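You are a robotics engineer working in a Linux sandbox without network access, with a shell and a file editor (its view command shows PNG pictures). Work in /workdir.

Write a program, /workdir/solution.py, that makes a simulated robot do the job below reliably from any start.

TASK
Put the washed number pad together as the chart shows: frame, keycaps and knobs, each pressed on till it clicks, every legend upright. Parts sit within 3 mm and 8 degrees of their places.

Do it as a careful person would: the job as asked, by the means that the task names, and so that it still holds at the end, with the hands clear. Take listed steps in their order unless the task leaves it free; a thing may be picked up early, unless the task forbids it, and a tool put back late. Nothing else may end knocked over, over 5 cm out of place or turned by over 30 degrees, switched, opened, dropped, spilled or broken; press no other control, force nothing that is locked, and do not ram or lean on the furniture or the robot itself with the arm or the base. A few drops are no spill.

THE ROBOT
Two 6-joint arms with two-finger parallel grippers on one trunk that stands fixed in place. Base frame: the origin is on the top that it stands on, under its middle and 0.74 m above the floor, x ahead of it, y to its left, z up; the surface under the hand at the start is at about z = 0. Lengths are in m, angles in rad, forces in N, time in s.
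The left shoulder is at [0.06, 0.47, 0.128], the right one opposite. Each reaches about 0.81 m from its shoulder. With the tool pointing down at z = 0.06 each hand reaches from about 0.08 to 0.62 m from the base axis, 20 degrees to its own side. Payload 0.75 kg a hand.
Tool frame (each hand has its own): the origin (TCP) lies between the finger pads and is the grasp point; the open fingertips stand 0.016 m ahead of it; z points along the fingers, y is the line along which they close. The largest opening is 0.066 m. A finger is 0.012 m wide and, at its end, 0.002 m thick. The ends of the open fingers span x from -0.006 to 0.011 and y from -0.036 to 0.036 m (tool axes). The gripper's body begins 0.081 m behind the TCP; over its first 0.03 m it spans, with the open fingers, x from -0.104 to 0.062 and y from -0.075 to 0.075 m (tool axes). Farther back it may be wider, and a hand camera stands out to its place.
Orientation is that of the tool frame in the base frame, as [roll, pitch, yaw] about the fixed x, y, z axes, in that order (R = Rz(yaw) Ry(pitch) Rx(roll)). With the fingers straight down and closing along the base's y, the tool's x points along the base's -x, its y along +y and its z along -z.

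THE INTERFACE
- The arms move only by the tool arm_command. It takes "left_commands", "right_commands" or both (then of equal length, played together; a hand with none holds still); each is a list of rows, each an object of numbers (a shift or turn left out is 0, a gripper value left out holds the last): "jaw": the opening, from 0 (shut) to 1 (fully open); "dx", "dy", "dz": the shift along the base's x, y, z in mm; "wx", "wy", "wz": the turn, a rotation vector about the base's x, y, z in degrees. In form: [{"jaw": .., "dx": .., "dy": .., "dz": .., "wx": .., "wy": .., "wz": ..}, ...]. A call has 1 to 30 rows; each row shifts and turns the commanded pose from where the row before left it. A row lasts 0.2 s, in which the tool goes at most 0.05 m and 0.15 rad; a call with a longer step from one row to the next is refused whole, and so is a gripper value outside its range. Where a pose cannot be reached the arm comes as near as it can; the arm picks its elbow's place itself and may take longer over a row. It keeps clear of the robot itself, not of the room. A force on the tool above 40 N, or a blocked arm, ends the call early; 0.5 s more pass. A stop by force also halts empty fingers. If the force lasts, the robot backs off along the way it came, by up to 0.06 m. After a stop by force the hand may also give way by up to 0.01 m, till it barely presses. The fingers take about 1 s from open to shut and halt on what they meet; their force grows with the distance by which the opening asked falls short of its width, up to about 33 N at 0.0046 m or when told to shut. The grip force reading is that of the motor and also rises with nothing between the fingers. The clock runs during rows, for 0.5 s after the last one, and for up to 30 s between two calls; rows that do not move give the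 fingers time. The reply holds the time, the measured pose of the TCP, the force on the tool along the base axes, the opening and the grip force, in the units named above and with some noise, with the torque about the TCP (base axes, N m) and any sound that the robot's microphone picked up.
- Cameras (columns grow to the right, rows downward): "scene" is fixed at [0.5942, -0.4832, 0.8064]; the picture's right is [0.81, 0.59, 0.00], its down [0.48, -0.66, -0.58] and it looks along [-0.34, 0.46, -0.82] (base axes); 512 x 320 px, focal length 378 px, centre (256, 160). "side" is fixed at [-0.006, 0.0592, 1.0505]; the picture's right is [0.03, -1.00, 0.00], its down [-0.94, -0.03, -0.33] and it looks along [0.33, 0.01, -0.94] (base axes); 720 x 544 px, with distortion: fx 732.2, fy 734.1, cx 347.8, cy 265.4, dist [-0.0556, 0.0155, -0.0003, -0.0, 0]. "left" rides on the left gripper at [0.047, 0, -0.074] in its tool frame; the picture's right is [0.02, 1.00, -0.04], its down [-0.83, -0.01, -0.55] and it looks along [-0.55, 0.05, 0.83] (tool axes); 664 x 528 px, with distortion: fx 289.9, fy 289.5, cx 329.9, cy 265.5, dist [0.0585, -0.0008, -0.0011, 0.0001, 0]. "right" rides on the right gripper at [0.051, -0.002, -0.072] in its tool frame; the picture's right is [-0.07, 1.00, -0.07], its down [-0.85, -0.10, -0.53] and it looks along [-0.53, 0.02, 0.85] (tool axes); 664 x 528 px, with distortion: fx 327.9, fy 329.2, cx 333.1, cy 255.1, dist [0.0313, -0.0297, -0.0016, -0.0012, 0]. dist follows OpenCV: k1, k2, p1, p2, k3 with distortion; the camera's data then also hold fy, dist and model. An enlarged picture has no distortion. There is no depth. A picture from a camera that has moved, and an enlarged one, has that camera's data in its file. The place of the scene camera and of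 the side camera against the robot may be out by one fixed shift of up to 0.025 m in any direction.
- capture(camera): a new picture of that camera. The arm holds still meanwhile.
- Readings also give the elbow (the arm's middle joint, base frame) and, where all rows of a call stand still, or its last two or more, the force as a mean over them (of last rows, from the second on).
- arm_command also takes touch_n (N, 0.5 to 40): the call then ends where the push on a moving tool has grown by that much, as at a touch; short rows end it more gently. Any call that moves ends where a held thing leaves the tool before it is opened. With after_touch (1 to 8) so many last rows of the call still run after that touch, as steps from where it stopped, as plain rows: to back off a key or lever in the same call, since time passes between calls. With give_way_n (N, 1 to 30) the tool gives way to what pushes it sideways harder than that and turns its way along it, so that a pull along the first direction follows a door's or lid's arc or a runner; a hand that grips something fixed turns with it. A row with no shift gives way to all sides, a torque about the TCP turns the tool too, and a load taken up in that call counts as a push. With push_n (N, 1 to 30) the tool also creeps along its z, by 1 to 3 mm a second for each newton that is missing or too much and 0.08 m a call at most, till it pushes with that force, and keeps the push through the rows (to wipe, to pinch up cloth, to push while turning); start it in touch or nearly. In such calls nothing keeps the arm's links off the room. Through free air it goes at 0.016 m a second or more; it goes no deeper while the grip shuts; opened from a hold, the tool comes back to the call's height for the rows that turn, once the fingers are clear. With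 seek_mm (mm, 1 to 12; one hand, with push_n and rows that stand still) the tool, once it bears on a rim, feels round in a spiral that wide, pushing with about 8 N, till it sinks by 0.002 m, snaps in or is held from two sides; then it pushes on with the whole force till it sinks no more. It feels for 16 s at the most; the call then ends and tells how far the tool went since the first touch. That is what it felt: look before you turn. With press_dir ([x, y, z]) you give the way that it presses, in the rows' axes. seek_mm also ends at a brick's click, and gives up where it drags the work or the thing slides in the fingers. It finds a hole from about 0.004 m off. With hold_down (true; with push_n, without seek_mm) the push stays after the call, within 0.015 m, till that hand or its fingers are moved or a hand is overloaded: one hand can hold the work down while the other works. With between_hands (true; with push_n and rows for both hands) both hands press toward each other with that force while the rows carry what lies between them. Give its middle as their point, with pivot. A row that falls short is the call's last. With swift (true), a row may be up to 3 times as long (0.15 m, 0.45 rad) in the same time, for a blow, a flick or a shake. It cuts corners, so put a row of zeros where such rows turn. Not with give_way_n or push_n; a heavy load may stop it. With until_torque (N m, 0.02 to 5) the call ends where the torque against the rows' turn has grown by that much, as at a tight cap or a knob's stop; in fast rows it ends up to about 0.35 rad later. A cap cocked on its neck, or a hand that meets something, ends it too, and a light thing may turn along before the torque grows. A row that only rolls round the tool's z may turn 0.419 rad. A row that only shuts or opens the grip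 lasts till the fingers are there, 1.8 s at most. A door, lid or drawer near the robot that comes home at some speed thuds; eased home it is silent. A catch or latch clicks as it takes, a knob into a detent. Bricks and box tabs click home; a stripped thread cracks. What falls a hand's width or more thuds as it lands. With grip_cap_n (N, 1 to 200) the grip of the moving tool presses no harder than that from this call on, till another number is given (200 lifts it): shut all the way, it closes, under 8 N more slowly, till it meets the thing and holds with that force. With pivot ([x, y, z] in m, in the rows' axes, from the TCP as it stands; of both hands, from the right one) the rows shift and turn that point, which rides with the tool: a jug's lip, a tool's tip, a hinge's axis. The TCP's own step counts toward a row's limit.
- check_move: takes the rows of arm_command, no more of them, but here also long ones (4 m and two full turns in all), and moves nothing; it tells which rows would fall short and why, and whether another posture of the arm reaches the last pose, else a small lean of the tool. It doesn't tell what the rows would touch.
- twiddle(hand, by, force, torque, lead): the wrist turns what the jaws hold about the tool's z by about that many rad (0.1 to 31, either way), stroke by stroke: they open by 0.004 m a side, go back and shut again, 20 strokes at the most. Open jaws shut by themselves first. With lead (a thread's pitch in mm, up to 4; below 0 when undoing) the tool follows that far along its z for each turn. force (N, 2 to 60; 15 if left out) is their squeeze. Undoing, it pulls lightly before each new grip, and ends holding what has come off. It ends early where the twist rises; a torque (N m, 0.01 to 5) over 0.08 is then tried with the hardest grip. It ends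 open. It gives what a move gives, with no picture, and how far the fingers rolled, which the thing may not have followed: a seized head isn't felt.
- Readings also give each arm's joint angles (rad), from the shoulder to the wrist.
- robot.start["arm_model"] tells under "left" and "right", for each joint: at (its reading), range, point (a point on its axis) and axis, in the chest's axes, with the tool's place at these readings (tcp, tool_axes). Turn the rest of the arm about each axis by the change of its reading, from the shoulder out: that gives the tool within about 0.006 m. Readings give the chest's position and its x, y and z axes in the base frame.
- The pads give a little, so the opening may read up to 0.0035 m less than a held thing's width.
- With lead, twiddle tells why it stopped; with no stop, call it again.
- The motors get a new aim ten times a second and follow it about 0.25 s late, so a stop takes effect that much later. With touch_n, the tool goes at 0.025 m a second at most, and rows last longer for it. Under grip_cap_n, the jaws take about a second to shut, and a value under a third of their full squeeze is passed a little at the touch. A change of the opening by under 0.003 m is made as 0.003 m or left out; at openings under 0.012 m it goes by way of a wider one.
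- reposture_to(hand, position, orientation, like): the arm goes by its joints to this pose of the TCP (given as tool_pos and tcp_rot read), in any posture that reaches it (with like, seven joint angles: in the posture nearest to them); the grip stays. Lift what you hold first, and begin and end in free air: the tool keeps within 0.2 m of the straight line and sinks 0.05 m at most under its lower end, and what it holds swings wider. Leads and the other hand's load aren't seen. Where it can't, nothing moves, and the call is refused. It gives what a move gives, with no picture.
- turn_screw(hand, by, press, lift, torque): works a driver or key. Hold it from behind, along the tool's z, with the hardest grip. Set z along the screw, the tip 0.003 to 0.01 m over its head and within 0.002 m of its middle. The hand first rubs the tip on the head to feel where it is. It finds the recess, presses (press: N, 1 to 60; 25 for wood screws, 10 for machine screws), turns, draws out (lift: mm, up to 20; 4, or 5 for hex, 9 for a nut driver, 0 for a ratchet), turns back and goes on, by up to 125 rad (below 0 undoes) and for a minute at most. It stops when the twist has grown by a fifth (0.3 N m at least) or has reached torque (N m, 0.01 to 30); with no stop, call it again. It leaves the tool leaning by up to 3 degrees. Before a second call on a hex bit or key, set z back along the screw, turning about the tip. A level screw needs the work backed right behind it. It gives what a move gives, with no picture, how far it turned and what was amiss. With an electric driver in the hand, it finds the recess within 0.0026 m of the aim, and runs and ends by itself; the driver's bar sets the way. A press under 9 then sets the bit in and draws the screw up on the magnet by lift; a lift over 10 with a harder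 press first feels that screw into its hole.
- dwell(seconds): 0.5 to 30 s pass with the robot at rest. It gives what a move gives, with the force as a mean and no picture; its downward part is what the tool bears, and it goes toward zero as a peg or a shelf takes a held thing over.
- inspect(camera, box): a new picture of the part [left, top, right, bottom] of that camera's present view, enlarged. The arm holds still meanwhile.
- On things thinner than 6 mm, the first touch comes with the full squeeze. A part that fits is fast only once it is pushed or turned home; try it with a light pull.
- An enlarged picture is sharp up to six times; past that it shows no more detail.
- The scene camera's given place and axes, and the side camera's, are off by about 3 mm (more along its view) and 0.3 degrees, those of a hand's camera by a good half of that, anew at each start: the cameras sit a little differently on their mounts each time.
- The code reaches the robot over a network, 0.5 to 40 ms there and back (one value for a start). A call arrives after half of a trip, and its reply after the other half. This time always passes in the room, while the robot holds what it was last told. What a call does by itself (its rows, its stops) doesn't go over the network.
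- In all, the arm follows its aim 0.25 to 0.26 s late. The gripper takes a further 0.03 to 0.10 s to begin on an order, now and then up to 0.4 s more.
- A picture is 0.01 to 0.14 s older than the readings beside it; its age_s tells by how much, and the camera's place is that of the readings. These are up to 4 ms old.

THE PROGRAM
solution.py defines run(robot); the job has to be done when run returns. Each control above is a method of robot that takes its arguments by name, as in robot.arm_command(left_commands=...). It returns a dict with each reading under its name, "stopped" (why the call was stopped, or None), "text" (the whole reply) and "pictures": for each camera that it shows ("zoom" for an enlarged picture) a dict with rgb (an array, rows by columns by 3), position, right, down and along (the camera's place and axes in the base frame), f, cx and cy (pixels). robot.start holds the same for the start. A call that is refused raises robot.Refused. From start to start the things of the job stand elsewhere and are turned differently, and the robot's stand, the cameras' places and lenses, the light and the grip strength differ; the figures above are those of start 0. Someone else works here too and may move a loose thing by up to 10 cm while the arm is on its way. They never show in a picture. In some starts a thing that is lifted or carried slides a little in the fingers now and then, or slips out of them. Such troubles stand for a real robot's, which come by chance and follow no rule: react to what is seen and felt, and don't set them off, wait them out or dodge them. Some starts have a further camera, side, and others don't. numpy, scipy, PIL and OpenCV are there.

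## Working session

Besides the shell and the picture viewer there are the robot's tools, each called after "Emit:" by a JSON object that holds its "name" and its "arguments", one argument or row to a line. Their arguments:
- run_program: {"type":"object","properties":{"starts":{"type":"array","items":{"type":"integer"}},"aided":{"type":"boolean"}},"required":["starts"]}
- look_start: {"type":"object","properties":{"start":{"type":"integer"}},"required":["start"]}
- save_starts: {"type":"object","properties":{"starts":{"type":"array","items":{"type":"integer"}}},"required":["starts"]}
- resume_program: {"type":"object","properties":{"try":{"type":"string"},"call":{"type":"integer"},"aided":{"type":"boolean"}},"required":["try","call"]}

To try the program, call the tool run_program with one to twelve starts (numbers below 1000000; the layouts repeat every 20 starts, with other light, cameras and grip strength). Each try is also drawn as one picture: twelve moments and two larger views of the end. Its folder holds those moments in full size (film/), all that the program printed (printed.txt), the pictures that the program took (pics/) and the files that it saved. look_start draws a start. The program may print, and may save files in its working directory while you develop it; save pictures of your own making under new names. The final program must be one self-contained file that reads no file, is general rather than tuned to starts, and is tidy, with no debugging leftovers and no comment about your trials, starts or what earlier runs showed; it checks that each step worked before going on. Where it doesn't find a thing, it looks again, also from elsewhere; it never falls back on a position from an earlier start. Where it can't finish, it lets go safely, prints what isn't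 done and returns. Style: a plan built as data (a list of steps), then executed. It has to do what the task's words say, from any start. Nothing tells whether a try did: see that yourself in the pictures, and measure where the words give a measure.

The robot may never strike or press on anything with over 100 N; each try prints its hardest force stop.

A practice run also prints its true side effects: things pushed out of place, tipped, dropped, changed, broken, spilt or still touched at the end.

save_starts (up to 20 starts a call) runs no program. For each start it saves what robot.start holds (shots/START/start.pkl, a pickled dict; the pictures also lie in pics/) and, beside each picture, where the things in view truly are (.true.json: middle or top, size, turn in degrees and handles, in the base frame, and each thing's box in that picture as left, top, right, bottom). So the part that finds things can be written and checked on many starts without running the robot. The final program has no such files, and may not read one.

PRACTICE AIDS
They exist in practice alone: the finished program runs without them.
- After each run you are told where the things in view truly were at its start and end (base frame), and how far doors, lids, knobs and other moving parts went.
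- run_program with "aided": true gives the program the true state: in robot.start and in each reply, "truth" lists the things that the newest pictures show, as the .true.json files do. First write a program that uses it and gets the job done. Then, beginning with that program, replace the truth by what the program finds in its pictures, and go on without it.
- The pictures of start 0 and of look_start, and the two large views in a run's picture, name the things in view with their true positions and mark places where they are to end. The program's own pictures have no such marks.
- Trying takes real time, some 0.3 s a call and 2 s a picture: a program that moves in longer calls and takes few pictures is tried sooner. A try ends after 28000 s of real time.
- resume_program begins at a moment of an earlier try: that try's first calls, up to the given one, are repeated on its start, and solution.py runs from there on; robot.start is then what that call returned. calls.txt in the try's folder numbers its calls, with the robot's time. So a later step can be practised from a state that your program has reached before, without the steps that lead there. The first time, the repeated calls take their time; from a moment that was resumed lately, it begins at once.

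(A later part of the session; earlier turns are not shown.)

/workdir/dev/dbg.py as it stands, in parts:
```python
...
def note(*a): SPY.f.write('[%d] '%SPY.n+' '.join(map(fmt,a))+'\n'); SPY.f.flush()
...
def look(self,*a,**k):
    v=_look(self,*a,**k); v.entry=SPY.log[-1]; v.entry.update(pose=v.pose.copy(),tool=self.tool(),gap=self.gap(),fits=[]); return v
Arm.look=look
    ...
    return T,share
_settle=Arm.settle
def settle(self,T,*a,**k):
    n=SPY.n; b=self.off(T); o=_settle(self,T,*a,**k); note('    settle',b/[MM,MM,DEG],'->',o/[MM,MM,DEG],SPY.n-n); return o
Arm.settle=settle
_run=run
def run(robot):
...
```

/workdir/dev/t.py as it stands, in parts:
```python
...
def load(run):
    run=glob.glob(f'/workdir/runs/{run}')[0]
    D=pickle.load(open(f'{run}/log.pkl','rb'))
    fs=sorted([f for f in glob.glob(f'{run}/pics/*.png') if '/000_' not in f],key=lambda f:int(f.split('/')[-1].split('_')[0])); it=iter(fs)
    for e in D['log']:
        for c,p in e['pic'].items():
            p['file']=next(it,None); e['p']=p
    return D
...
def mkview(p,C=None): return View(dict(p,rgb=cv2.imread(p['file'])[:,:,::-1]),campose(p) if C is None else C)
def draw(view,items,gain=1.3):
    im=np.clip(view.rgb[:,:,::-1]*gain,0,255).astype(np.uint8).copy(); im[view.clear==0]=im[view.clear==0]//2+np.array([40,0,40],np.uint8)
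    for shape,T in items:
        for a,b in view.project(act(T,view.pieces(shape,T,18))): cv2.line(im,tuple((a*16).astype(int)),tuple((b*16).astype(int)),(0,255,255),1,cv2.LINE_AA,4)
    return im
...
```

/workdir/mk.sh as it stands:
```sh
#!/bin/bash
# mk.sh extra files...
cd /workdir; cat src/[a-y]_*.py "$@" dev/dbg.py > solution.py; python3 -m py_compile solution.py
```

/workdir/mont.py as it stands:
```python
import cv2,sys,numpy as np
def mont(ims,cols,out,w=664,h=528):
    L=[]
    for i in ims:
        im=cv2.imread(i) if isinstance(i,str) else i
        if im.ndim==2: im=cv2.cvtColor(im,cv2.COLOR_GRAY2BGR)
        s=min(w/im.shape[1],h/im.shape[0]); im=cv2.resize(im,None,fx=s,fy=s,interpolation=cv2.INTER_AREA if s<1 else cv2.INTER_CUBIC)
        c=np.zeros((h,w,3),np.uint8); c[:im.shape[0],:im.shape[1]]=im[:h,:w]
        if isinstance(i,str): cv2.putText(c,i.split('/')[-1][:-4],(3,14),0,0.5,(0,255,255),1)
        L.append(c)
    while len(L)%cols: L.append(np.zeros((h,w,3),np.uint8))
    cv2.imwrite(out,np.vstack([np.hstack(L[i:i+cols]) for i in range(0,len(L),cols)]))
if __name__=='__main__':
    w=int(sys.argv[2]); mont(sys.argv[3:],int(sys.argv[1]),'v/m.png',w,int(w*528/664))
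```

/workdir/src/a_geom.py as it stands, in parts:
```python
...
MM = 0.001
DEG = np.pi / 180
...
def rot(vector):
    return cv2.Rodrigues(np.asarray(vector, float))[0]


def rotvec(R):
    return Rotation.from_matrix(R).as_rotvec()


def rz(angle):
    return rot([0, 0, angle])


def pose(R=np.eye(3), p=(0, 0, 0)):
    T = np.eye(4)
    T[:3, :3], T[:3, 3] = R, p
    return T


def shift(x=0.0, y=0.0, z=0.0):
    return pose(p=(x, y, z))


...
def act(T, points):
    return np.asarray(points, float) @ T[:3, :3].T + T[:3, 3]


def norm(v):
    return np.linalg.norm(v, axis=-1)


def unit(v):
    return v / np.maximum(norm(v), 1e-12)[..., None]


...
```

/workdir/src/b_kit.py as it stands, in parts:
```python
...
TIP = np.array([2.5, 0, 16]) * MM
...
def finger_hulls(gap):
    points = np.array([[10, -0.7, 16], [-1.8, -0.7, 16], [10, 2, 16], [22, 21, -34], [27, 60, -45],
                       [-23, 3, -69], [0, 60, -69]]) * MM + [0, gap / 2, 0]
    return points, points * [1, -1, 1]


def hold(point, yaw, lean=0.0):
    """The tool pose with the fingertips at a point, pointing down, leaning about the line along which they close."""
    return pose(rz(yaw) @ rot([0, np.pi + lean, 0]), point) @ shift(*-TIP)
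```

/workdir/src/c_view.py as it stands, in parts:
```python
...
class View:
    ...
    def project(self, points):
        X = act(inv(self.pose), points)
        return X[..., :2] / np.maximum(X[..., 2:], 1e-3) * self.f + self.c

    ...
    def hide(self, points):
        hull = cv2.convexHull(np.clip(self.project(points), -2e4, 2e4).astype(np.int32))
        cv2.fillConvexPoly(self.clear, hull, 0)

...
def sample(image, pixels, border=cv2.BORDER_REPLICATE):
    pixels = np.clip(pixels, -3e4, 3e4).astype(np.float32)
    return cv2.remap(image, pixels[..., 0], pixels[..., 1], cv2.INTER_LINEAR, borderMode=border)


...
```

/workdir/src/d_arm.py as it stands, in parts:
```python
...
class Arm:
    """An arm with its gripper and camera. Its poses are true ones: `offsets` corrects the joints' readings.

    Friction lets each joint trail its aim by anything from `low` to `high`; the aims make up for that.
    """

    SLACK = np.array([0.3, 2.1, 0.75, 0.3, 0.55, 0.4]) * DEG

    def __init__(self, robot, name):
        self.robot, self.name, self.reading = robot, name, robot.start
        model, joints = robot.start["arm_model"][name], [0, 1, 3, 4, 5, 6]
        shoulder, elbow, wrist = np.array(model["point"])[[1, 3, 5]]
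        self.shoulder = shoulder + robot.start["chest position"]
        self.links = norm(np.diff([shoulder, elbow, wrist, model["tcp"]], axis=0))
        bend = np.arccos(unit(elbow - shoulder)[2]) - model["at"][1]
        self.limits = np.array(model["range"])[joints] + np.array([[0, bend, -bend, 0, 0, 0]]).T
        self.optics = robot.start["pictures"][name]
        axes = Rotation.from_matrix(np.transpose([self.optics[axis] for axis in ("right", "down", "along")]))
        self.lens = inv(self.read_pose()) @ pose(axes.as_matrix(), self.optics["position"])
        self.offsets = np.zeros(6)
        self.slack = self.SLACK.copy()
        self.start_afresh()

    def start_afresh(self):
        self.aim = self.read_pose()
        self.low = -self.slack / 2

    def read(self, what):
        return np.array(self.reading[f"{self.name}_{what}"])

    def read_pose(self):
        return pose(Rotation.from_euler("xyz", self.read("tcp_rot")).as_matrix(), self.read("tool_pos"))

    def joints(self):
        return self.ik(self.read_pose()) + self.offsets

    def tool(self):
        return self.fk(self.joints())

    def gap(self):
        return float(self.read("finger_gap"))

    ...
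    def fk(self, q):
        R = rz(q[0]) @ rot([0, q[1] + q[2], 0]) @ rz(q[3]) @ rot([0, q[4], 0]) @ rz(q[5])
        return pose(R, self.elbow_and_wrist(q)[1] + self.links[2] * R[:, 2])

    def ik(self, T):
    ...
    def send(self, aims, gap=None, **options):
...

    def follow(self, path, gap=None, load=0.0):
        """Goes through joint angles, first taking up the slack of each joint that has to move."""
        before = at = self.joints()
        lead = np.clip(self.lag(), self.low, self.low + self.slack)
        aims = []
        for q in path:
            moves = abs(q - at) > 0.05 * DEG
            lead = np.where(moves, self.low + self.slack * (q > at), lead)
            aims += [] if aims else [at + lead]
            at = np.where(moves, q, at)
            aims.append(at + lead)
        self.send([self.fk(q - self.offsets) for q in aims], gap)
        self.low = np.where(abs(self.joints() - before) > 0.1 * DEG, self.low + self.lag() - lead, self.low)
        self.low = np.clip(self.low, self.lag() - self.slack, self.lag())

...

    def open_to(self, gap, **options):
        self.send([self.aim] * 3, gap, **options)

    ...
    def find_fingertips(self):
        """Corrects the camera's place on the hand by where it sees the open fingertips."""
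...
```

View /workdir/v/m.png

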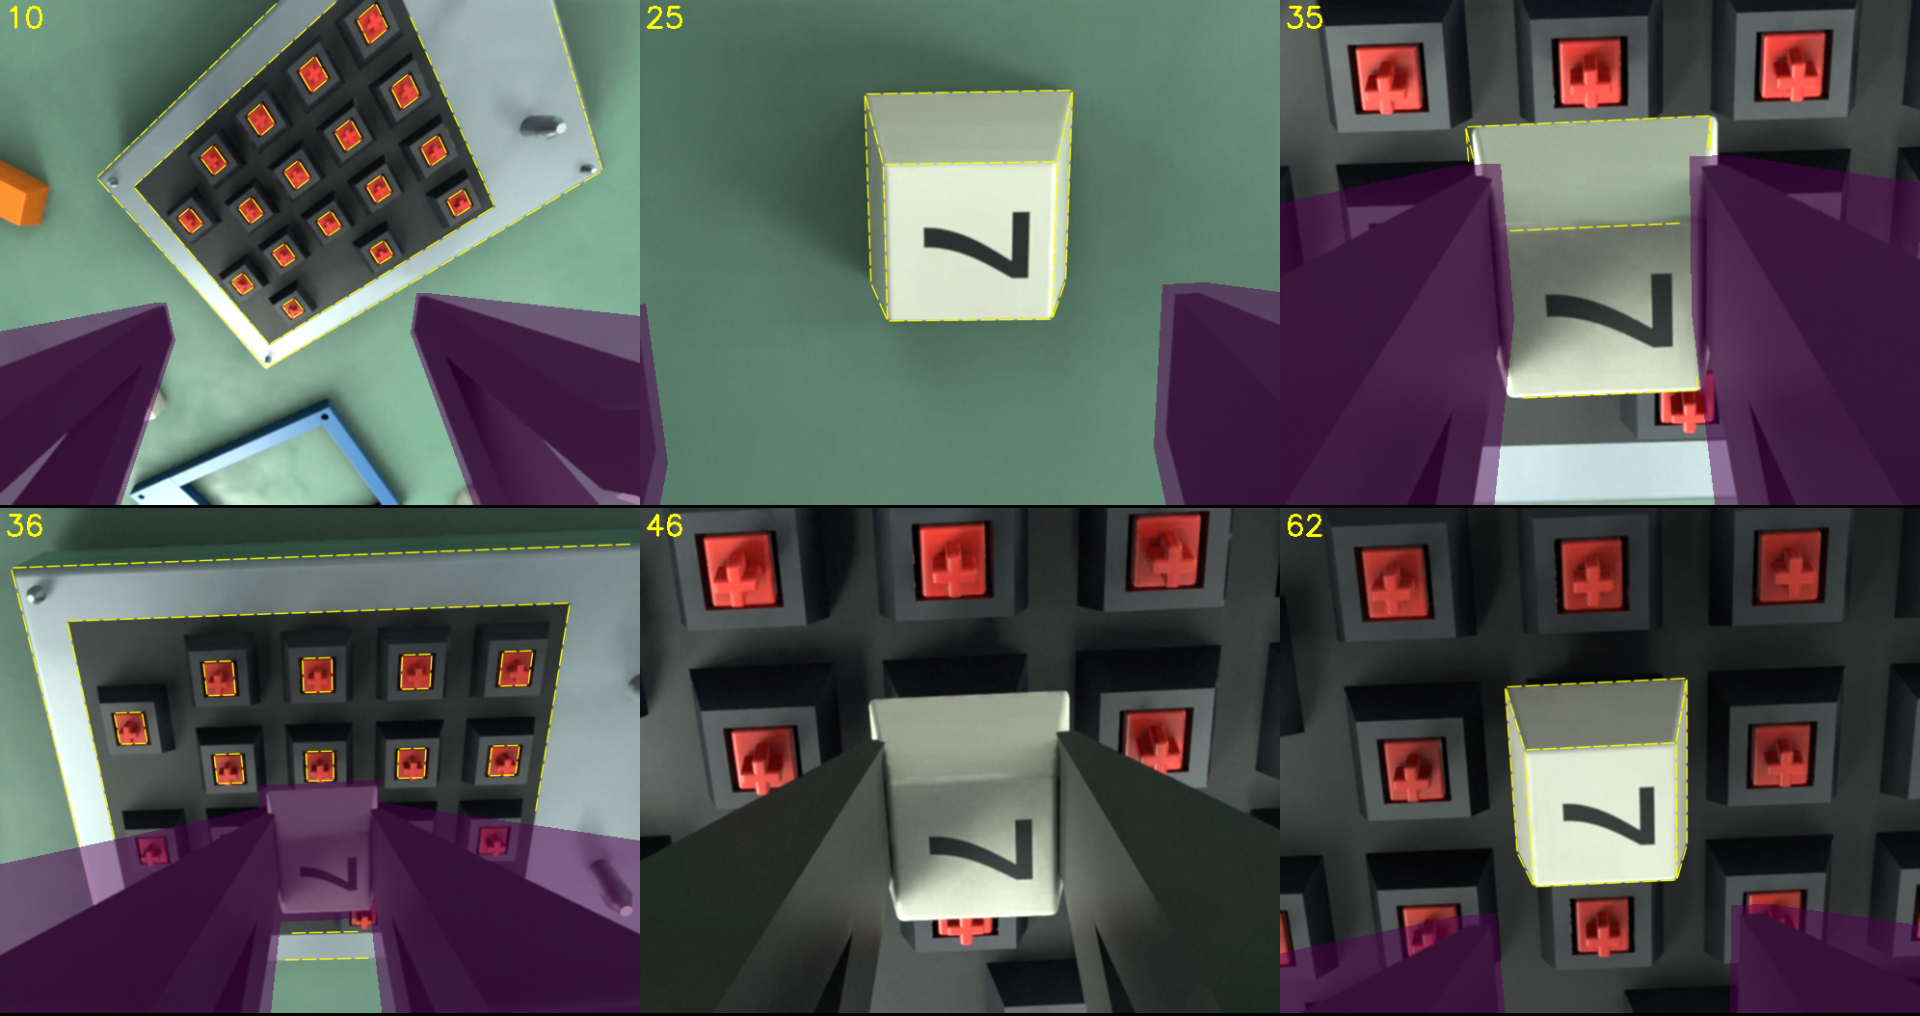

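```bash
cd /workdir && cp -r src dev/src_v1 && python3 - <<'E'
s=open('src/d_arm.py').read()
a=s.index('    def start_afresh'); b=s.index('    def read(self')
s=s[:a]+'''    def start_afresh(self):
        self.aim = self.read_pose()
        self.low = -self.SLACK / 2

    def pin_aim(self):
        """Makes the robot's own aim equal to ours: rows only tell it differences."""
        self.reading = self.robot.reposture_to(
            hand=self.name, position=self.aim[:3, 3].tolist(), like=self.read("joint angles").tolist(),
            orientation=Rotation.from_matrix(self.aim[:3, :3]).as_euler("xyz").tolist())
        self.low = self.lag() - self.SLACK / 2

'''+s[b:]
s=s.replace("        self.slack = self.SLACK.copy()\n","")
s=s.replace("    SLACK = np.array([0.3, 2.1, 0.75, 0.3, 0.55, 0.4]) * DEG\n","    SLACK = np.array([0.3, 2.1, 0.8, 0.3, 0.5, 0.35]) * DEG\n    STIFFNESS = 200.0\n")
a=s.index('    def follow'); b=s.index('    def open_to')
s=s[:a]+'''    def drive(self, aims, gap=None):
        """Sends aims through free air, and learns from the joints that moved where their slack ends."""
        before, last = self.joints(), [self.ik(aim) for aim in [self.aim] + aims][-5:]
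        self.send(aims, gap)
        moved, lag = self.joints() - before, self.lag()
        rose = np.where(len(aims) > 4, lag > self.low + self.SLACK / 2, moved > 0)
        sure = (abs(moved) > 0.08 * DEG) & ((last[-1] > last[0]) == rose)
        self.low = np.where(sure, lag - self.SLACK * rose, np.clip(self.low, lag - self.SLACK, lag))

    def aims_for(self, path):
        """The aims that lead through these joint angles, first taking up the slack of each joint that has to move."""
        at, lead, aims = self.joints(), np.clip(self.lag(), self.low, self.low + self.SLACK), []
        for q in path:
            moves = abs(q - at) > 0.05 * DEG
            lead = np.where(moves, self.low + self.SLACK * (q > at), lead)
            aims += [] if aims else [at + lead]
            at = np.where(moves, q, at)
            aims.append(at + lead)
        return [self.fk(q - self.offsets) for q in aims]

    def follow(self, path, gap=None):
        self.drive(self.aims_for(path), gap)

    def line(self, T, gap=None):
        start = self.tool()
        way, turn = (T - start)[:3, 3], rotvec(T[:3, :3] @ start[:3, :3].T)
        count = int(max(norm(way) / (12 * MM), norm(turn) / (5 * DEG))) + 3
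        shares = np.sin(np.arange(1, count + 1) / count * np.pi / 2)
        self.follow([self.ik(pose(rot(turn * u) @ start[:3, :3], start[:3, 3] + way * u)) for u in shares], gap)

    def jacobian(self, q, point):
        return np.array([act(self.fk(q + d), point) - act(self.fk(q), point) for d in np.eye(6) * 1e-5]).T / 1e-5

    def nudge(self, way, point=TIP, height_weight=0.3):
        """Shifts a point of the tool by a few millimetres. It doesn't turn the aim, as small turns come out roughly."""
        q, lag = self.joints(), self.lag()
        axes = rz(q[0])
        per_metre = np.array([self.ik(shift(*axis * 1e-4) @ self.aim) - self.ik(self.aim) for axis in axes.T]) / 1e-4
        J = self.jacobian(q, point)
        grid = np.stack(np.meshgrid(*[np.linspace(-1, 1, n) for n in (33, 21, 33)]), -1).reshape(-1, 3)
        best = np.linalg.lstsq(per_metre.T[:3], (self.low + self.SLACK / 2 - lag)[:3], rcond=None)[0] + way @ axes
        for span in ([8, 6, 20], [1, 0.6, 2]):
            steps = best + grid * span * MM
            lags, cost = lag + steps @ per_metre, 1e-4 * norm(steps) ** 2
            for doubt in (-0.04, 0.04):
                moves = lags - np.clip(lags, self.low - doubt * self.SLACK, self.low + (1 + doubt) * self.SLACK)
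                cost += norm((moves @ J.T - way) * [1, 1, height_weight]) ** 2
            best = steps[cost.argmin()]
        self.drive([shift(*axes @ best * u) @ self.aim for u in (0.5, 0.8, 0.95, 1)])

    def miss(self, T, point=TIP):
        """The way from where that point of the tool is to where it would be at T."""
        return act(T, point) - act(self.tool(), point)

    def settle(self, T, sideways=0.5 * MM, height=1 * MM, point=TIP, tries=8):
        for _ in range(tries):
            way = self.miss(T, point)
            if norm(way[:2]) < sideways and abs(way[2]) < height:
                break
            self.nudge(way, point, sideways / height)
            sideways, height = sideways * 1.1, height * 1.1

    def press(self, T, force, point=TIP):
        """Pushes straight down along the upright through T with that force."""
        q = self.ik(shift(z=-self.miss(T, point)[2]) @ T)
        bend = -self.jacobian(q, point)[2] * force / self.STIFFNESS
        sinks = np.clip((self.ik(shift(z=-MM) @ self.fk(q)) - q) / (0.02 * DEG), -1, 1)
        goal, start = q - self.offsets + self.low + self.SLACK * (1 + sinks) / 2 + bend, self.ik(self.aim)
        self.send([self.fk(start + (goal - start) * u) for u in (0.5, 1, 1)])

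'''+s[b:]
open('src/d_arm.py','w').write(s)
s=open('dev/dbg.py').read()
a=s.index('_settle=Arm.settle'); b=s.index('_run=run')
s=s[:a]+'''_settle=Arm.settle
def settle(self,T,*a,**k):
    n=SPY.n; p=k.get('point',TIP); b=self.miss(T,p); _settle(self,T,*a,**k); note('    settle',b/MM,'->',self.miss(T,p)/MM,rotvec(T[:3,:3]@self.tool()[:3,:3].T)/DEG,SPY.n-n)
Arm.settle=settle
'''+s[b:]
s=s.replace("tool=self.tool(),gap","tool=self.tool(),q=self.joints()-self.offsets,lens=self.lens.copy(),arm=self.name,gap")
open('dev/dbg.py','w').write(s)
E
cat > dev/x4.py <<'E'
def run(robot):
    arms=[Arm(robot,h) for h in ('left','right')]
    for a in arms:
        s=np.sign(a.shoulder[1]); a.line(hold([.22,s*.24,.27],0)); a.pin_aim(); l=a.lens.copy(); note(a.find_fingertips(),(a.lens-l)[:3,3]/MM)
    robot.tag='tile'
    for a in arms:
        s=np.sign(a.shoulder[1])
        for x,lean in ((.06,0),(.2,0),(.34,0),(.36,-22)):
            a.line(hold([x,s*.24,.27],0,lean*DEG))
            for left in (0,210,419):
                r=robot.inspect(camera=a.name,box=[left,0,left+245,195]); robot.log[-1].update(pose=a.tool()@a.lens,tool=a.tool(),gap=a.gap(),q=a.joints(),lens=a.lens,arm=a.name)
E
bash mk.sh dev/x4.py
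```

```text
(no output)
```

Emit:
{"name": "run_program", "arguments": {
  "starts": [0,4,5,7,13,14,18,19]
}}

```text
start 0: the program ran to its end; ended at 36 s after 40 calls; force stops 0; side effects: none; picture: runs/010_start0/film.png
truly, at the start (base frame, m): number pad middle [0.43, 0.009, 0.019], turned -7.0 degrees; top frame middle [0.482, 0.345, 0.004], turned -153.0 degrees; num lock keycap middle [0.47, -0.195, 0.006], turned -10.0 degrees; divide keycap middle [0.313, 0.26, 0.006], turned 16.0 degrees; times keycap middle [0.332, -0.15, 0.006], turned -154.0 degrees; minus keycap middle [0.211, -0.18, 0.006], turned 72.0 degrees; seven keycap middle [0.422, -0.269, 0.006], turned -101.0 degrees; eight keycap middle [0.274, -0.046, 0.006], turned 155.0 degrees; nine keycap middle [0.323, 0.206, 0.006], turned 76.0 degrees; plus keycap middle [0.432, -0.133, 0.006], turned -164.0 degrees; four keycap middle [0.135, 0.372, 0.006], turned -36.0 degrees; five keycap middle [0.426, -0.311, 0.006], turned 9.0 degrees; six keycap middle [0.099, -0.069, 0.006], turned 157.0 degrees; one keycap middle [0.16, -0.241, 0.006], turned -111.0 degrees; two keycap middle [0.273, 0.105, 0.006], turned -130.0 degrees; three keycap middle [0.316, 0.139, 0.006], turned 134.0 degrees
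truly, at the end (base frame, m): number pad middle [0.43, 0.009, 0.019], turned -7.0 degrees; top frame middle [0.482, 0.345, 0.004], turned -153.0 degrees; num lock keycap middle [0.47, -0.195, 0.006], turned -10.0 degrees; divide keycap middle [0.313, 0.26, 0.006], turned 16.0 degrees; times keycap middle [0.332, -0.15, 0.006], turned -154.0 degrees; minus keycap middle [0.211, -0.18, 0.006], turned 72.0 degrees; seven keycap middle [0.422, -0.269, 0.006], turned -101.0 degrees; eight keycap middle [0.274, -0.046, 0.006], turned 155.0 degrees; nine keycap middle [0.323, 0.206, 0.006], turned 76.0 degrees; plus keycap middle [0.432, -0.133, 0.006], turned -164.0 degrees; four keycap middle [0.135, 0.372, 0.006], turned -36.0 degrees; five keycap middle [0.426, -0.311, 0.006], turned 9.0 degrees; six keycap middle [0.099, -0.069, 0.006], turned 157.0 degrees; one keycap middle [0.16, -0.241, 0.006], turned -111.0 degrees; two keycap middle [0.273, 0.105, 0.006], turned -130.0 degrees; three keycap middle [0.316, 0.139, 0.006], turned 134.0 degrees

start 4: the program ran to its end; ended at 37 s after 40 calls; force stops 0; side effects: none; picture: runs/010_start4/film.png
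truly, at the start (base frame, m): number pad middle [0.198, -0.027, 0.014], turned 105.0 degrees; top frame middle [0.289, 0.126, 0.0], turned -79.0 degrees; num lock keycap middle [0.152, -0.139, 0.002], turned -42.0 degrees; divide keycap middle [0.369, 0.022, 0.002], turned -162.0 degrees; times keycap middle [0.213, 0.346, 0.002], turned 71.0 degrees; minus keycap middle [0.239, 0.295, 0.002], turned -11.0 degrees; seven keycap middle [0.204, -0.318, 0.002], turned -177.0 degrees; eight keycap middle [0.223, -0.263, 0.002], turned -175.0 degrees; nine keycap middle [0.367, -0.111, 0.002], turned -131.0 degrees; plus keycap middle [0.206, -0.405, 0.002], turned 90.0 degrees; four keycap middle [0.303, -0.109, 0.002], turned 173.0 degrees; five keycap middle [0.386, -0.311, 0.002], turned -9.0 degrees; six keycap middle [0.334, -0.129, 0.002], turned 85.0 degrees; one keycap middle [0.094, -0.248, 0.002], turned -166.0 degrees; two keycap middle [0.178, 0.23, 0.002], turned 43.0 degrees; three keycap middle [0.319, 0.038, 0.002], turned 89.0 degrees
truly, at the end (base frame, m): number pad middle [0.198, -0.027, 0.014], turned 105.0 degrees; top frame middle [0.289, 0.126, 0.0], turned -79.0 degrees; num lock keycap middle [0.152, -0.139, 0.002], turned -42.0 degrees; divide keycap middle [0.369, 0.022, 0.002], turned -162.0 degrees; times keycap middle [0.213, 0.346, 0.002], turned 71.0 degrees; minus keycap middle [0.239, 0.295, 0.002], turned -11.0 degrees; seven keycap middle [0.204, -0.318, 0.002], turned -177.0 degrees; eight keycap middle [0.223, -0.263, 0.002], turned -175.0 degrees; nine keycap middle [0.367, -0.111, 0.002], turned -131.0 degrees; plus keycap middle [0.206, -0.405, 0.002], turned 90.0 degrees; four keycap middle [0.303, -0.109, 0.002],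 turned 173.0 degrees; five keycap middle [0.386, -0.311, 0.002], turned -9.0 degrees; six keycap middle [0.334, -0.129, 0.002], turned 85.0 degrees; one keycap middle [0.094, -0.248, 0.002], turned -166.0 degrees; two keycap middle [0.178, 0.23, 0.002], turned 43.0 degrees; three keycap middle [0.319, 0.038, 0.002], turned 89.0 degrees

start 5: the program ran to its end; ended at 37 s after 40 calls; force stops 0; side effects: none; picture: runs/010_start5/film.png
truly, at the start (base frame, m): number pad middle [0.147, -0.284, 0.012], turned 86.0 degrees; top frame middle [0.459, 0.055, -0.003], turned 76.0 degrees; num lock keycap middle [0.362, -0.067, -0.001], turned -22.0 degrees; divide keycap middle [0.383, -0.133, -0.001], turned 146.0 degrees; times keycap middle [0.385, 0.343, -0.001], turned 123.0 degrees; minus keycap middle [0.266, -0.066, -0.001], turned -27.0 degrees; seven keycap middle [0.428, -0.205, -0.001], turned -159.0 degrees; eight keycap middle [0.377, -0.442, -0.001], turned -12.0 degrees; nine keycap middle [0.033, -0.324, -0.001], turned 129.0 degrees; plus keycap middle [0.239, 0.269, -0.001], turned 152.0 degrees; four keycap middle [0.384, -0.227, -0.001], turned -78.0 degrees; five keycap middle [0.297, -0.154, -0.001], turned -78.0 degrees; six keycap middle [0.258, -0.021, -0.001], turned 53.0 degrees; one keycap middle [0.393, -0.392, -0.001], turned 101.0 degrees; two keycap middle [0.222, 0.104, -0.001], turned 39.0 degrees; three keycap middle [0.312, -0.031, -0.001], turned -104.0 degrees
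truly, at the end (base frame, m): number pad middle [0.147, -0.284, 0.012], turned 86.0 degrees; top frame middle [0.459, 0.055, -0.003], turned 76.0 degrees; num lock keycap middle [0.362, -0.067, -0.001], turned -22.0 degrees; divide keycap middle [0.383, -0.133, -0.001], turned 146.0 degrees; times keycap middle [0.385, 0.343, -0.001], turned 123.0 degrees; minus keycap middle [0.266, -0.066, -0.001], turned -27.0 degrees; seven keycap middle [0.428, -0.205, -0.001], turned -159.0 degrees; eight keycap middle [0.377, -0.442, -0.001], turned -12.0 degrees; nine keycap middle [0.033, -0.324, -0.001], turned 129.0 degrees; plus keycap middle [0.239, 0.269, -0.001], turned 152.0 degrees; four keycap middle [0.384, -0.227, -0.001], turned -78.0 degrees; five keycap middle [0.297, -0.154, -0.001], turned -78.0 degrees; six keycap middle [0.258, -0.021, -0.001], turned 53.0 degrees; one keycap middle [0.393, -0.392, -0.001], turned 101.0 degrees; two keycap middle [0.222, 0.104, -0.001], turned 39.0 degrees; three keycap middle [0.312, -0.031, -0.001], turned -104.0 degrees

start 7: the program ran to its end; ended at 37 s after 40 calls; force stops 0; side effects: none; picture: runs/010_start7/film.png
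truly, at the start (base frame, m): number pad middle [0.345, -0.089, 0.012], turned -100.0 degrees; top frame middle [0.384, 0.082, -0.003], turned -80.0 degrees; num lock keycap middle [0.456, -0.188, -0.001], turned 97.0 degrees; divide keycap middle [0.185, 0.196, -0.001], turned -27.0 degrees; times keycap middle [0.285, -0.378, -0.001], turned 165.0 degrees; minus keycap middle [0.252, 0.209, -0.001], turned -13.0 degrees; seven keycap middle [0.187, -0.2, -0.001], turned -86.0 degrees; eight keycap middle [0.483, -0.066, -0.001], turned -66.0 degrees; nine keycap middle [0.33, 0.235, -0.001], turned -107.0 degrees; plus keycap middle [0.471, -0.431, -0.001], turned -106.0 degrees; four keycap middle [0.307, -0.255, -0.001], turned 22.0 degrees; five keycap middle [0.103, -0.029, -0.001], turned 154.0 degrees; six keycap middle [0.415, -0.184, -0.001], turned 107.0 degrees; one keycap middle [0.185, -0.314, -0.001], turned 87.0 degrees; two keycap middle [0.237, -0.092, -0.001], turned -18.0 degrees; three keycap middle [0.162, -0.113, -0.001], turned 35.0 degrees
truly, at the end (base frame, m): number pad middle [0.345, -0.089, 0.012], turned -100.0 degrees; top frame middle [0.384, 0.082, -0.003], turned -80.0 degrees; num lock keycap middle [0.456, -0.188, -0.001], turned 97.0 degrees; divide keycap middle [0.185, 0.196, -0.001], turned -27.0 degrees; times keycap middle [0.285, -0.378, -0.001], turned 165.0 degrees; minus keycap middle [0.252, 0.209, -0.001], turned -13.0 degrees; seven keycap middle [0.187, -0.2, -0.001], turned -86.0 degrees; eight keycap middle [0.483, -0.066, -0.001], turned -66.0 degrees; nine keycap middle [0.33, 0.235, -0.001], turned -107.0 degrees; plus keycap middle [0.471, -0.431, -0.001], turned -106.0 degrees; four keycap middle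 [0.307, -0.255, -0.001], turned 22.0 degrees; five keycap middle [0.103, -0.029, -0.001], turned 154.0 degrees; six keycap middle [0.415, -0.184, -0.001], turned 107.0 degrees; one keycap middle [0.185, -0.314, -0.001], turned 87.0 degrees; two keycap middle [0.237, -0.092, -0.001], turned -18.0 degrees; three keycap middle [0.162, -0.113, -0.001], turned 35.0 degrees

start 13: the program ran to its end; ended at 36 s after 40 calls; force stops 0; side effects: none; picture: runs/010_start13/film.png
truly, at the start (base frame, m): number pad middle [0.265, 0.095, 0.018], turned 67.0 degrees; top frame middle [0.397, 0.302, 0.003], turned -2.0 degrees; num lock keycap middle [0.335, 0.419, 0.005], turned 154.0 degrees; divide keycap middle [0.201, -0.228, 0.005], turned -102.0 degrees; times keycap middle [0.243, -0.063, 0.005], turned 101.0 degrees; minus keycap middle [0.335, -0.241, 0.005], turned -167.0 degrees; seven keycap middle [0.028, -0.139, 0.005], turned 55.0 degrees; eight keycap middle [0.196, 0.436, 0.005], turned -159.0 degrees; nine keycap middle [0.429, 0.098, 0.005], turned 86.0 degrees; plus keycap middle [0.233, 0.212, 0.005], turned 16.0 degrees; four keycap middle [0.145, 0.241, 0.005], turned -79.0 degrees; five keycap middle [0.344, -0.102, 0.005], turned -23.0 degrees; six keycap middle [0.057, 0.204, 0.005], turned 35.0 degrees; one keycap middle [0.18, -0.1, 0.005], turned -132.0 degrees; two keycap middle [0.401, -0.072, 0.005], turned -43.0 degrees; three keycap middle [0.409, 0.153, 0.005], turned 78.0 degrees
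truly, at the end (base frame, m): number pad middle [0.265, 0.095, 0.018], turned 67.0 degrees; top frame middle [0.397, 0.302, 0.003], turned -2.0 degrees; num lock keycap middle [0.335, 0.419, 0.005], turned 154.0 degrees; divide keycap middle [0.201, -0.228, 0.005], turned -102.0 degrees; times keycap middle [0.243, -0.063, 0.005], turned 101.0 degrees; minus keycap middle [0.335, -0.241, 0.005], turned -167.0 degrees; seven keycap middle [0.028, -0.139, 0.005], turned 55.0 degrees; eight keycap middle [0.196, 0.436, 0.005], turned -159.0 degrees; nine keycap middle [0.429, 0.098, 0.005], turned 86.0 degrees; plus keycap middle [0.233, 0.212, 0.005], turned 16.0 degrees; four keycap middle [0.145, 0.241, 0.005], turned -79.0 degrees; five keycap middle [0.344, -0.102, 0.005], turned -23.0 degrees; six keycap middle [0.057, 0.204, 0.005], turned 35.0 degrees; one keycap middle [0.18, -0.1, 0.005], turned -132.0 degrees; two keycap middle [0.401, -0.072, 0.005], turned -43.0 degrees; three keycap middle [0.409, 0.153, 0.005], turned 78.0 degrees

start 14: the program ran to its end; ended at 38 s after 40 calls; force stops 0; side effects: none; picture: runs/010_start14/film.png
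truly, at the start (base frame, m): number pad middle [0.072, 0.191, 0.012], turned -68.0 degrees; top frame middle [0.35, 0.226, -0.003], turned 10.0 degrees; num lock keycap middle [0.274, -0.099, -0.001], turned -105.0 degrees; divide keycap middle [0.166, -0.343, -0.001], turned 135.0 degrees; times keycap middle [0.089, 0.346, -0.001], turned -34.0 degrees; minus keycap middle [0.261, 0.068, -0.001], turned 24.0 degrees; seven keycap middle [0.262, -0.043, -0.001], turned -84.0 degrees; eight keycap middle [0.101, -0.183, -0.001], turned 149.0 degrees; nine keycap middle [0.242, -0.257, -0.001], turned -74.0 degrees; plus keycap middle [0.03, -0.101, -0.001], turned 125.0 degrees; four keycap middle [0.406, -0.229, -0.001], turned -30.0 degrees; five keycap middle [0.269, -0.17, -0.001], turned 108.0 degrees; six keycap middle [0.195, 0.133, -0.001], turned 139.0 degrees; one keycap middle [0.187, -0.192, -0.001], turned -68.0 degrees; two keycap middle [0.188, 0.226, -0.001], turned 22.0 degrees; three keycap middle [0.456, -0.282, -0.001], turned 37.0 degrees
truly, at the end (base frame, m): number pad middle [0.072, 0.191, 0.012], turned -68.0 degrees; top frame middle [0.35, 0.226, -0.003], turned 10.0 degrees; num lock keycap middle [0.274, -0.099, -0.001], turned -105.0 degrees; divide keycap middle [0.166, -0.343, -0.001], turned 135.0 degrees; times keycap middle [0.089, 0.346, -0.001], turned -34.0 degrees; minus keycap middle [0.261, 0.068, -0.001], turned 24.0 degrees; seven keycap middle [0.262, -0.043, -0.001], turned -84.0 degrees; eight keycap middle [0.101, -0.183, -0.001], turned 149.0 degrees; nine keycap middle [0.242, -0.257, -0.001], turned -74.0 degrees; plus keycap middle [0.03, -0.101, -0.001], turned 125.0 degrees; four keycap middle [0.406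, -0.229, -0.001], turned -30.0 degrees; five keycap middle [0.269, -0.17, -0.001], turned 108.0 degrees; six keycap middle [0.195, 0.133, -0.001], turned 139.0 degrees; one keycap middle [0.187, -0.192, -0.001], turned -68.0 degrees; two keycap middle [0.188, 0.226, -0.001], turned 22.0 degrees; three keycap middle [0.456, -0.282, -0.001], turned 37.0 degrees

start 18: the program ran to its end; ended at 37 s after 40 calls; force stops 0; side effects: none; picture: runs/010_start18/film.png
truly, at the start (base frame, m): number pad middle [0.263, -0.015, 0.017], turned -88.0 degrees; top frame middle [0.071, 0.159, 0.002], turned 170.0 degrees; num lock keycap middle [0.333, 0.196, 0.004], turned -4.0 degrees; divide keycap middle [0.204, -0.155, 0.004], turned 125.0 degrees; times keycap middle [0.138, 0.048, 0.004], turned 31.0 degrees; minus keycap middle [0.328, 0.074, 0.004], turned 14.0 degrees; seven keycap middle [0.172, -0.195, 0.004], turned -102.0 degrees; eight keycap middle [0.081, 0.026, 0.004], turned -110.0 degrees; nine keycap middle [0.274, -0.196, 0.004], turned -76.0 degrees; plus keycap middle [0.358, -0.072, 0.004], turned 163.0 degrees; four keycap middle [0.031, -0.231, 0.004], turned -168.0 degrees; five keycap middle [0.248, -0.333, 0.004], turned 88.0 degrees; six keycap middle [0.019, 0.277, 0.004], turned 122.0 degrees; one keycap middle [0.332, -0.125, 0.004], turned 126.0 degrees; two keycap middle [0.17, 0.33, 0.004], turned 54.0 degrees; three keycap middle [0.094, -0.16, 0.004], turned 142.0 degrees
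truly, at the end (base frame, m): number pad middle [0.263, -0.015, 0.017], turned -88.0 degrees; top frame middle [0.071, 0.159, 0.002], turned 170.0 degrees; num lock keycap middle [0.333, 0.196, 0.004], turned -4.0 degrees; divide keycap middle [0.204, -0.155, 0.004], turned 125.0 degrees; times keycap middle [0.138, 0.048, 0.004], turned 31.0 degrees; minus keycap middle [0.328, 0.074, 0.004], turned 14.0 degrees; seven keycap middle [0.172, -0.195, 0.004], turned -102.0 degrees; eight keycap middle [0.081, 0.026, 0.004], turned -110.0 degrees; nine keycap middle [0.274, -0.196, 0.004], turned -76.0 degrees; plus keycap middle [0.358, -0.072, 0.004], turned 163.0 degrees; four keycap middle [0.031, -0.231, 0.004], turned -168.0 degrees; five keycap middle [0.248, -0.333, 0.004], turned 88.0 degrees; six keycap middle [0.019, 0.277, 0.004], turned 122.0 degrees; one keycap middle [0.332, -0.125, 0.004], turned 126.0 degrees; two keycap middle [0.17, 0.33, 0.004], turned 54.0 degrees; three keycap middle [0.094, -0.16, 0.004], turned 142.0 degrees

start 19: the program ran to its end; ended at 37 s after 40 calls; force stops 0; side effects: none; picture: runs/010_start19/film.png
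truly, at the start (base frame, m): number pad middle [0.307, 0.074, 0.011], turned -160.0 degrees; top frame middle [0.342, 0.286, -0.005], turned 18.0 degrees; num lock keycap middle [0.176, -0.185, -0.002], turned -30.0 degrees; divide keycap middle [0.165, -0.075, -0.002], turned -33.0 degrees; times keycap middle [0.251, 0.19, -0.002], turned -77.0 degrees; minus keycap middle [0.18, 0.146, -0.002], turned -3.0 degrees; seven keycap middle [0.043, -0.173, -0.002], turned -19.0 degrees; eight keycap middle [0.237, -0.269, -0.002], turned 127.0 degrees; nine keycap middle [0.101, 0.23, -0.002], turned 51.0 degrees; plus keycap middle [0.425, -0.046, -0.002], turned 100.0 degrees; four keycap middle [0.399, 0.15, -0.002], turned 87.0 degrees; five keycap middle [0.358, -0.096, -0.002], turned -57.0 degrees; six keycap middle [0.095, 0.287, -0.002], turned -118.0 degrees; one keycap middle [0.061, 0.129, -0.002], turned -66.0 degrees; two keycap middle [0.412, -0.237, -0.002], turned -56.0 degrees; three keycap middle [0.195, 0.207, -0.002], turned 23.0 degrees
truly, at the end (base frame, m): number pad middle [0.307, 0.074, 0.011], turned -160.0 degrees; top frame middle [0.342, 0.286, -0.005], turned 18.0 degrees; num lock keycap middle [0.176, -0.185, -0.002], turned -30.0 degrees; divide keycap middle [0.165, -0.075, -0.002], turned -33.0 degrees; times keycap middle [0.251, 0.19, -0.002], turned -77.0 degrees; minus keycap middle [0.18, 0.146, -0.002], turned -3.0 degrees; seven keycap middle [0.043, -0.173, -0.002], turned -19.0 degrees; eight keycap middle [0.237, -0.269, -0.002], turned 127.0 degrees; nine keycap middle [0.101, 0.23, -0.002], turned 51.0 degrees; plus keycap middle [0.425, -0.046, -0.002], turned 100.0 degrees; four keycap middle [0.399, 0.15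, -0.002], turned 87.0 degrees; five keycap middle [0.358, -0.096, -0.002], turned -57.0 degrees; six keycap middle [0.095, 0.287, -0.002], turned -118.0 degrees; one keycap middle [0.061, 0.129, -0.002], turned -66.0 degrees; two keycap middle [0.412, -0.237, -0.002], turned -56.0 degrees; three keycap middle [0.195, 0.207, -0.002], turned 23.0 degrees
```

```bash
cd /workdir/dev && cat ../runs/010_*/notes.txt | head -30 && cat > c1.py <<'E'
from t import *
def views(run,tag='tile'):
    D=load(run); V=[]
    for e in D['log']:
        if e['tag']==tag and 'p' in e:
            v=mkview(e['p'],e['pose']); v.e=e
            for h in finger_hulls(e['gap']): v.hide(act(e['tool'],h))
            V.append(v)
    return V
def mosaic(V,z=0,g=.002):
    x,y=np.meshgrid(np.arange(.7,-.08,-g),np.arange(.62,-.62,-g),indexing='ij'); P=np.dstack([x,y,0*x+z]); out=np.zeros(P.shape,np.float32); best=np.zeros(x.shape)
    for v in V:
        px=v.project(P); w=sample(v.clear,px,cv2.BORDER_CONSTANT)*unit(v.pose[:3,3]-P)[...,2]; m=w>best; best[m]=w[m]; out[m]=sample(cv2.blur(v.rgb,(3,3)),px)[m]
    return out
if __name__=='__main__':
    L=[]
    for s in (0,4,5,7,13,14,18,19):
        m=mosaic(views(f'010_start{s}')); L.append(m[:,:,::-1].astype(np.uint8))
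    mont(L,3,'../v/m.png',620,390)
    V=views('010_start14'); mont([draw(v,[],1) for v in V],6,'../v/m2.png',330,262)
E
time python3 c1.py
```

```text
[4] True [-0.1 -1.3 -1.6]
[8] True [-1.2 1.6 2.0]
[40] real 35.96 cpu 1.02
[4] True [1.3 -2.0 -1.6]
[8] True [-1.6 -0.6 2.2]
[40] real 35.32 cpu 0.95
[4] True [-1.3 1.0 -1.9]
[8] True [0.8 -0.1 -3.3]
[40] real 35.36 cpu 0.93
[4] True [-1.0 -0.0 -0.6]
[8] True [0.4 0.0 -0.0]
[40] real 38.53 cpu 0.90
[4] True [1.0 0.0 0.0]
[8] True [-0.1 0.3 -0.7]
[40] real 34.82 cpu 0.93
[4] True [1.5 -0.5 -1.2]
[8] True [2.4 1.9 -3.2]
[40] real 36.20 cpu 0.86
[4] True [1.7 -1.0 -3.8]
[8] True [0.2 -0.6 0.1]
[40] real 37.23 cpu 0.91
[4] True [0.2 -0.2 -2.4]
[8] True [-0.2 0.3 -2.2]
[40] real 34.19 cpu 0.97
real	0m7.024s
user	0m6.581s
sys	0m0.652s
```

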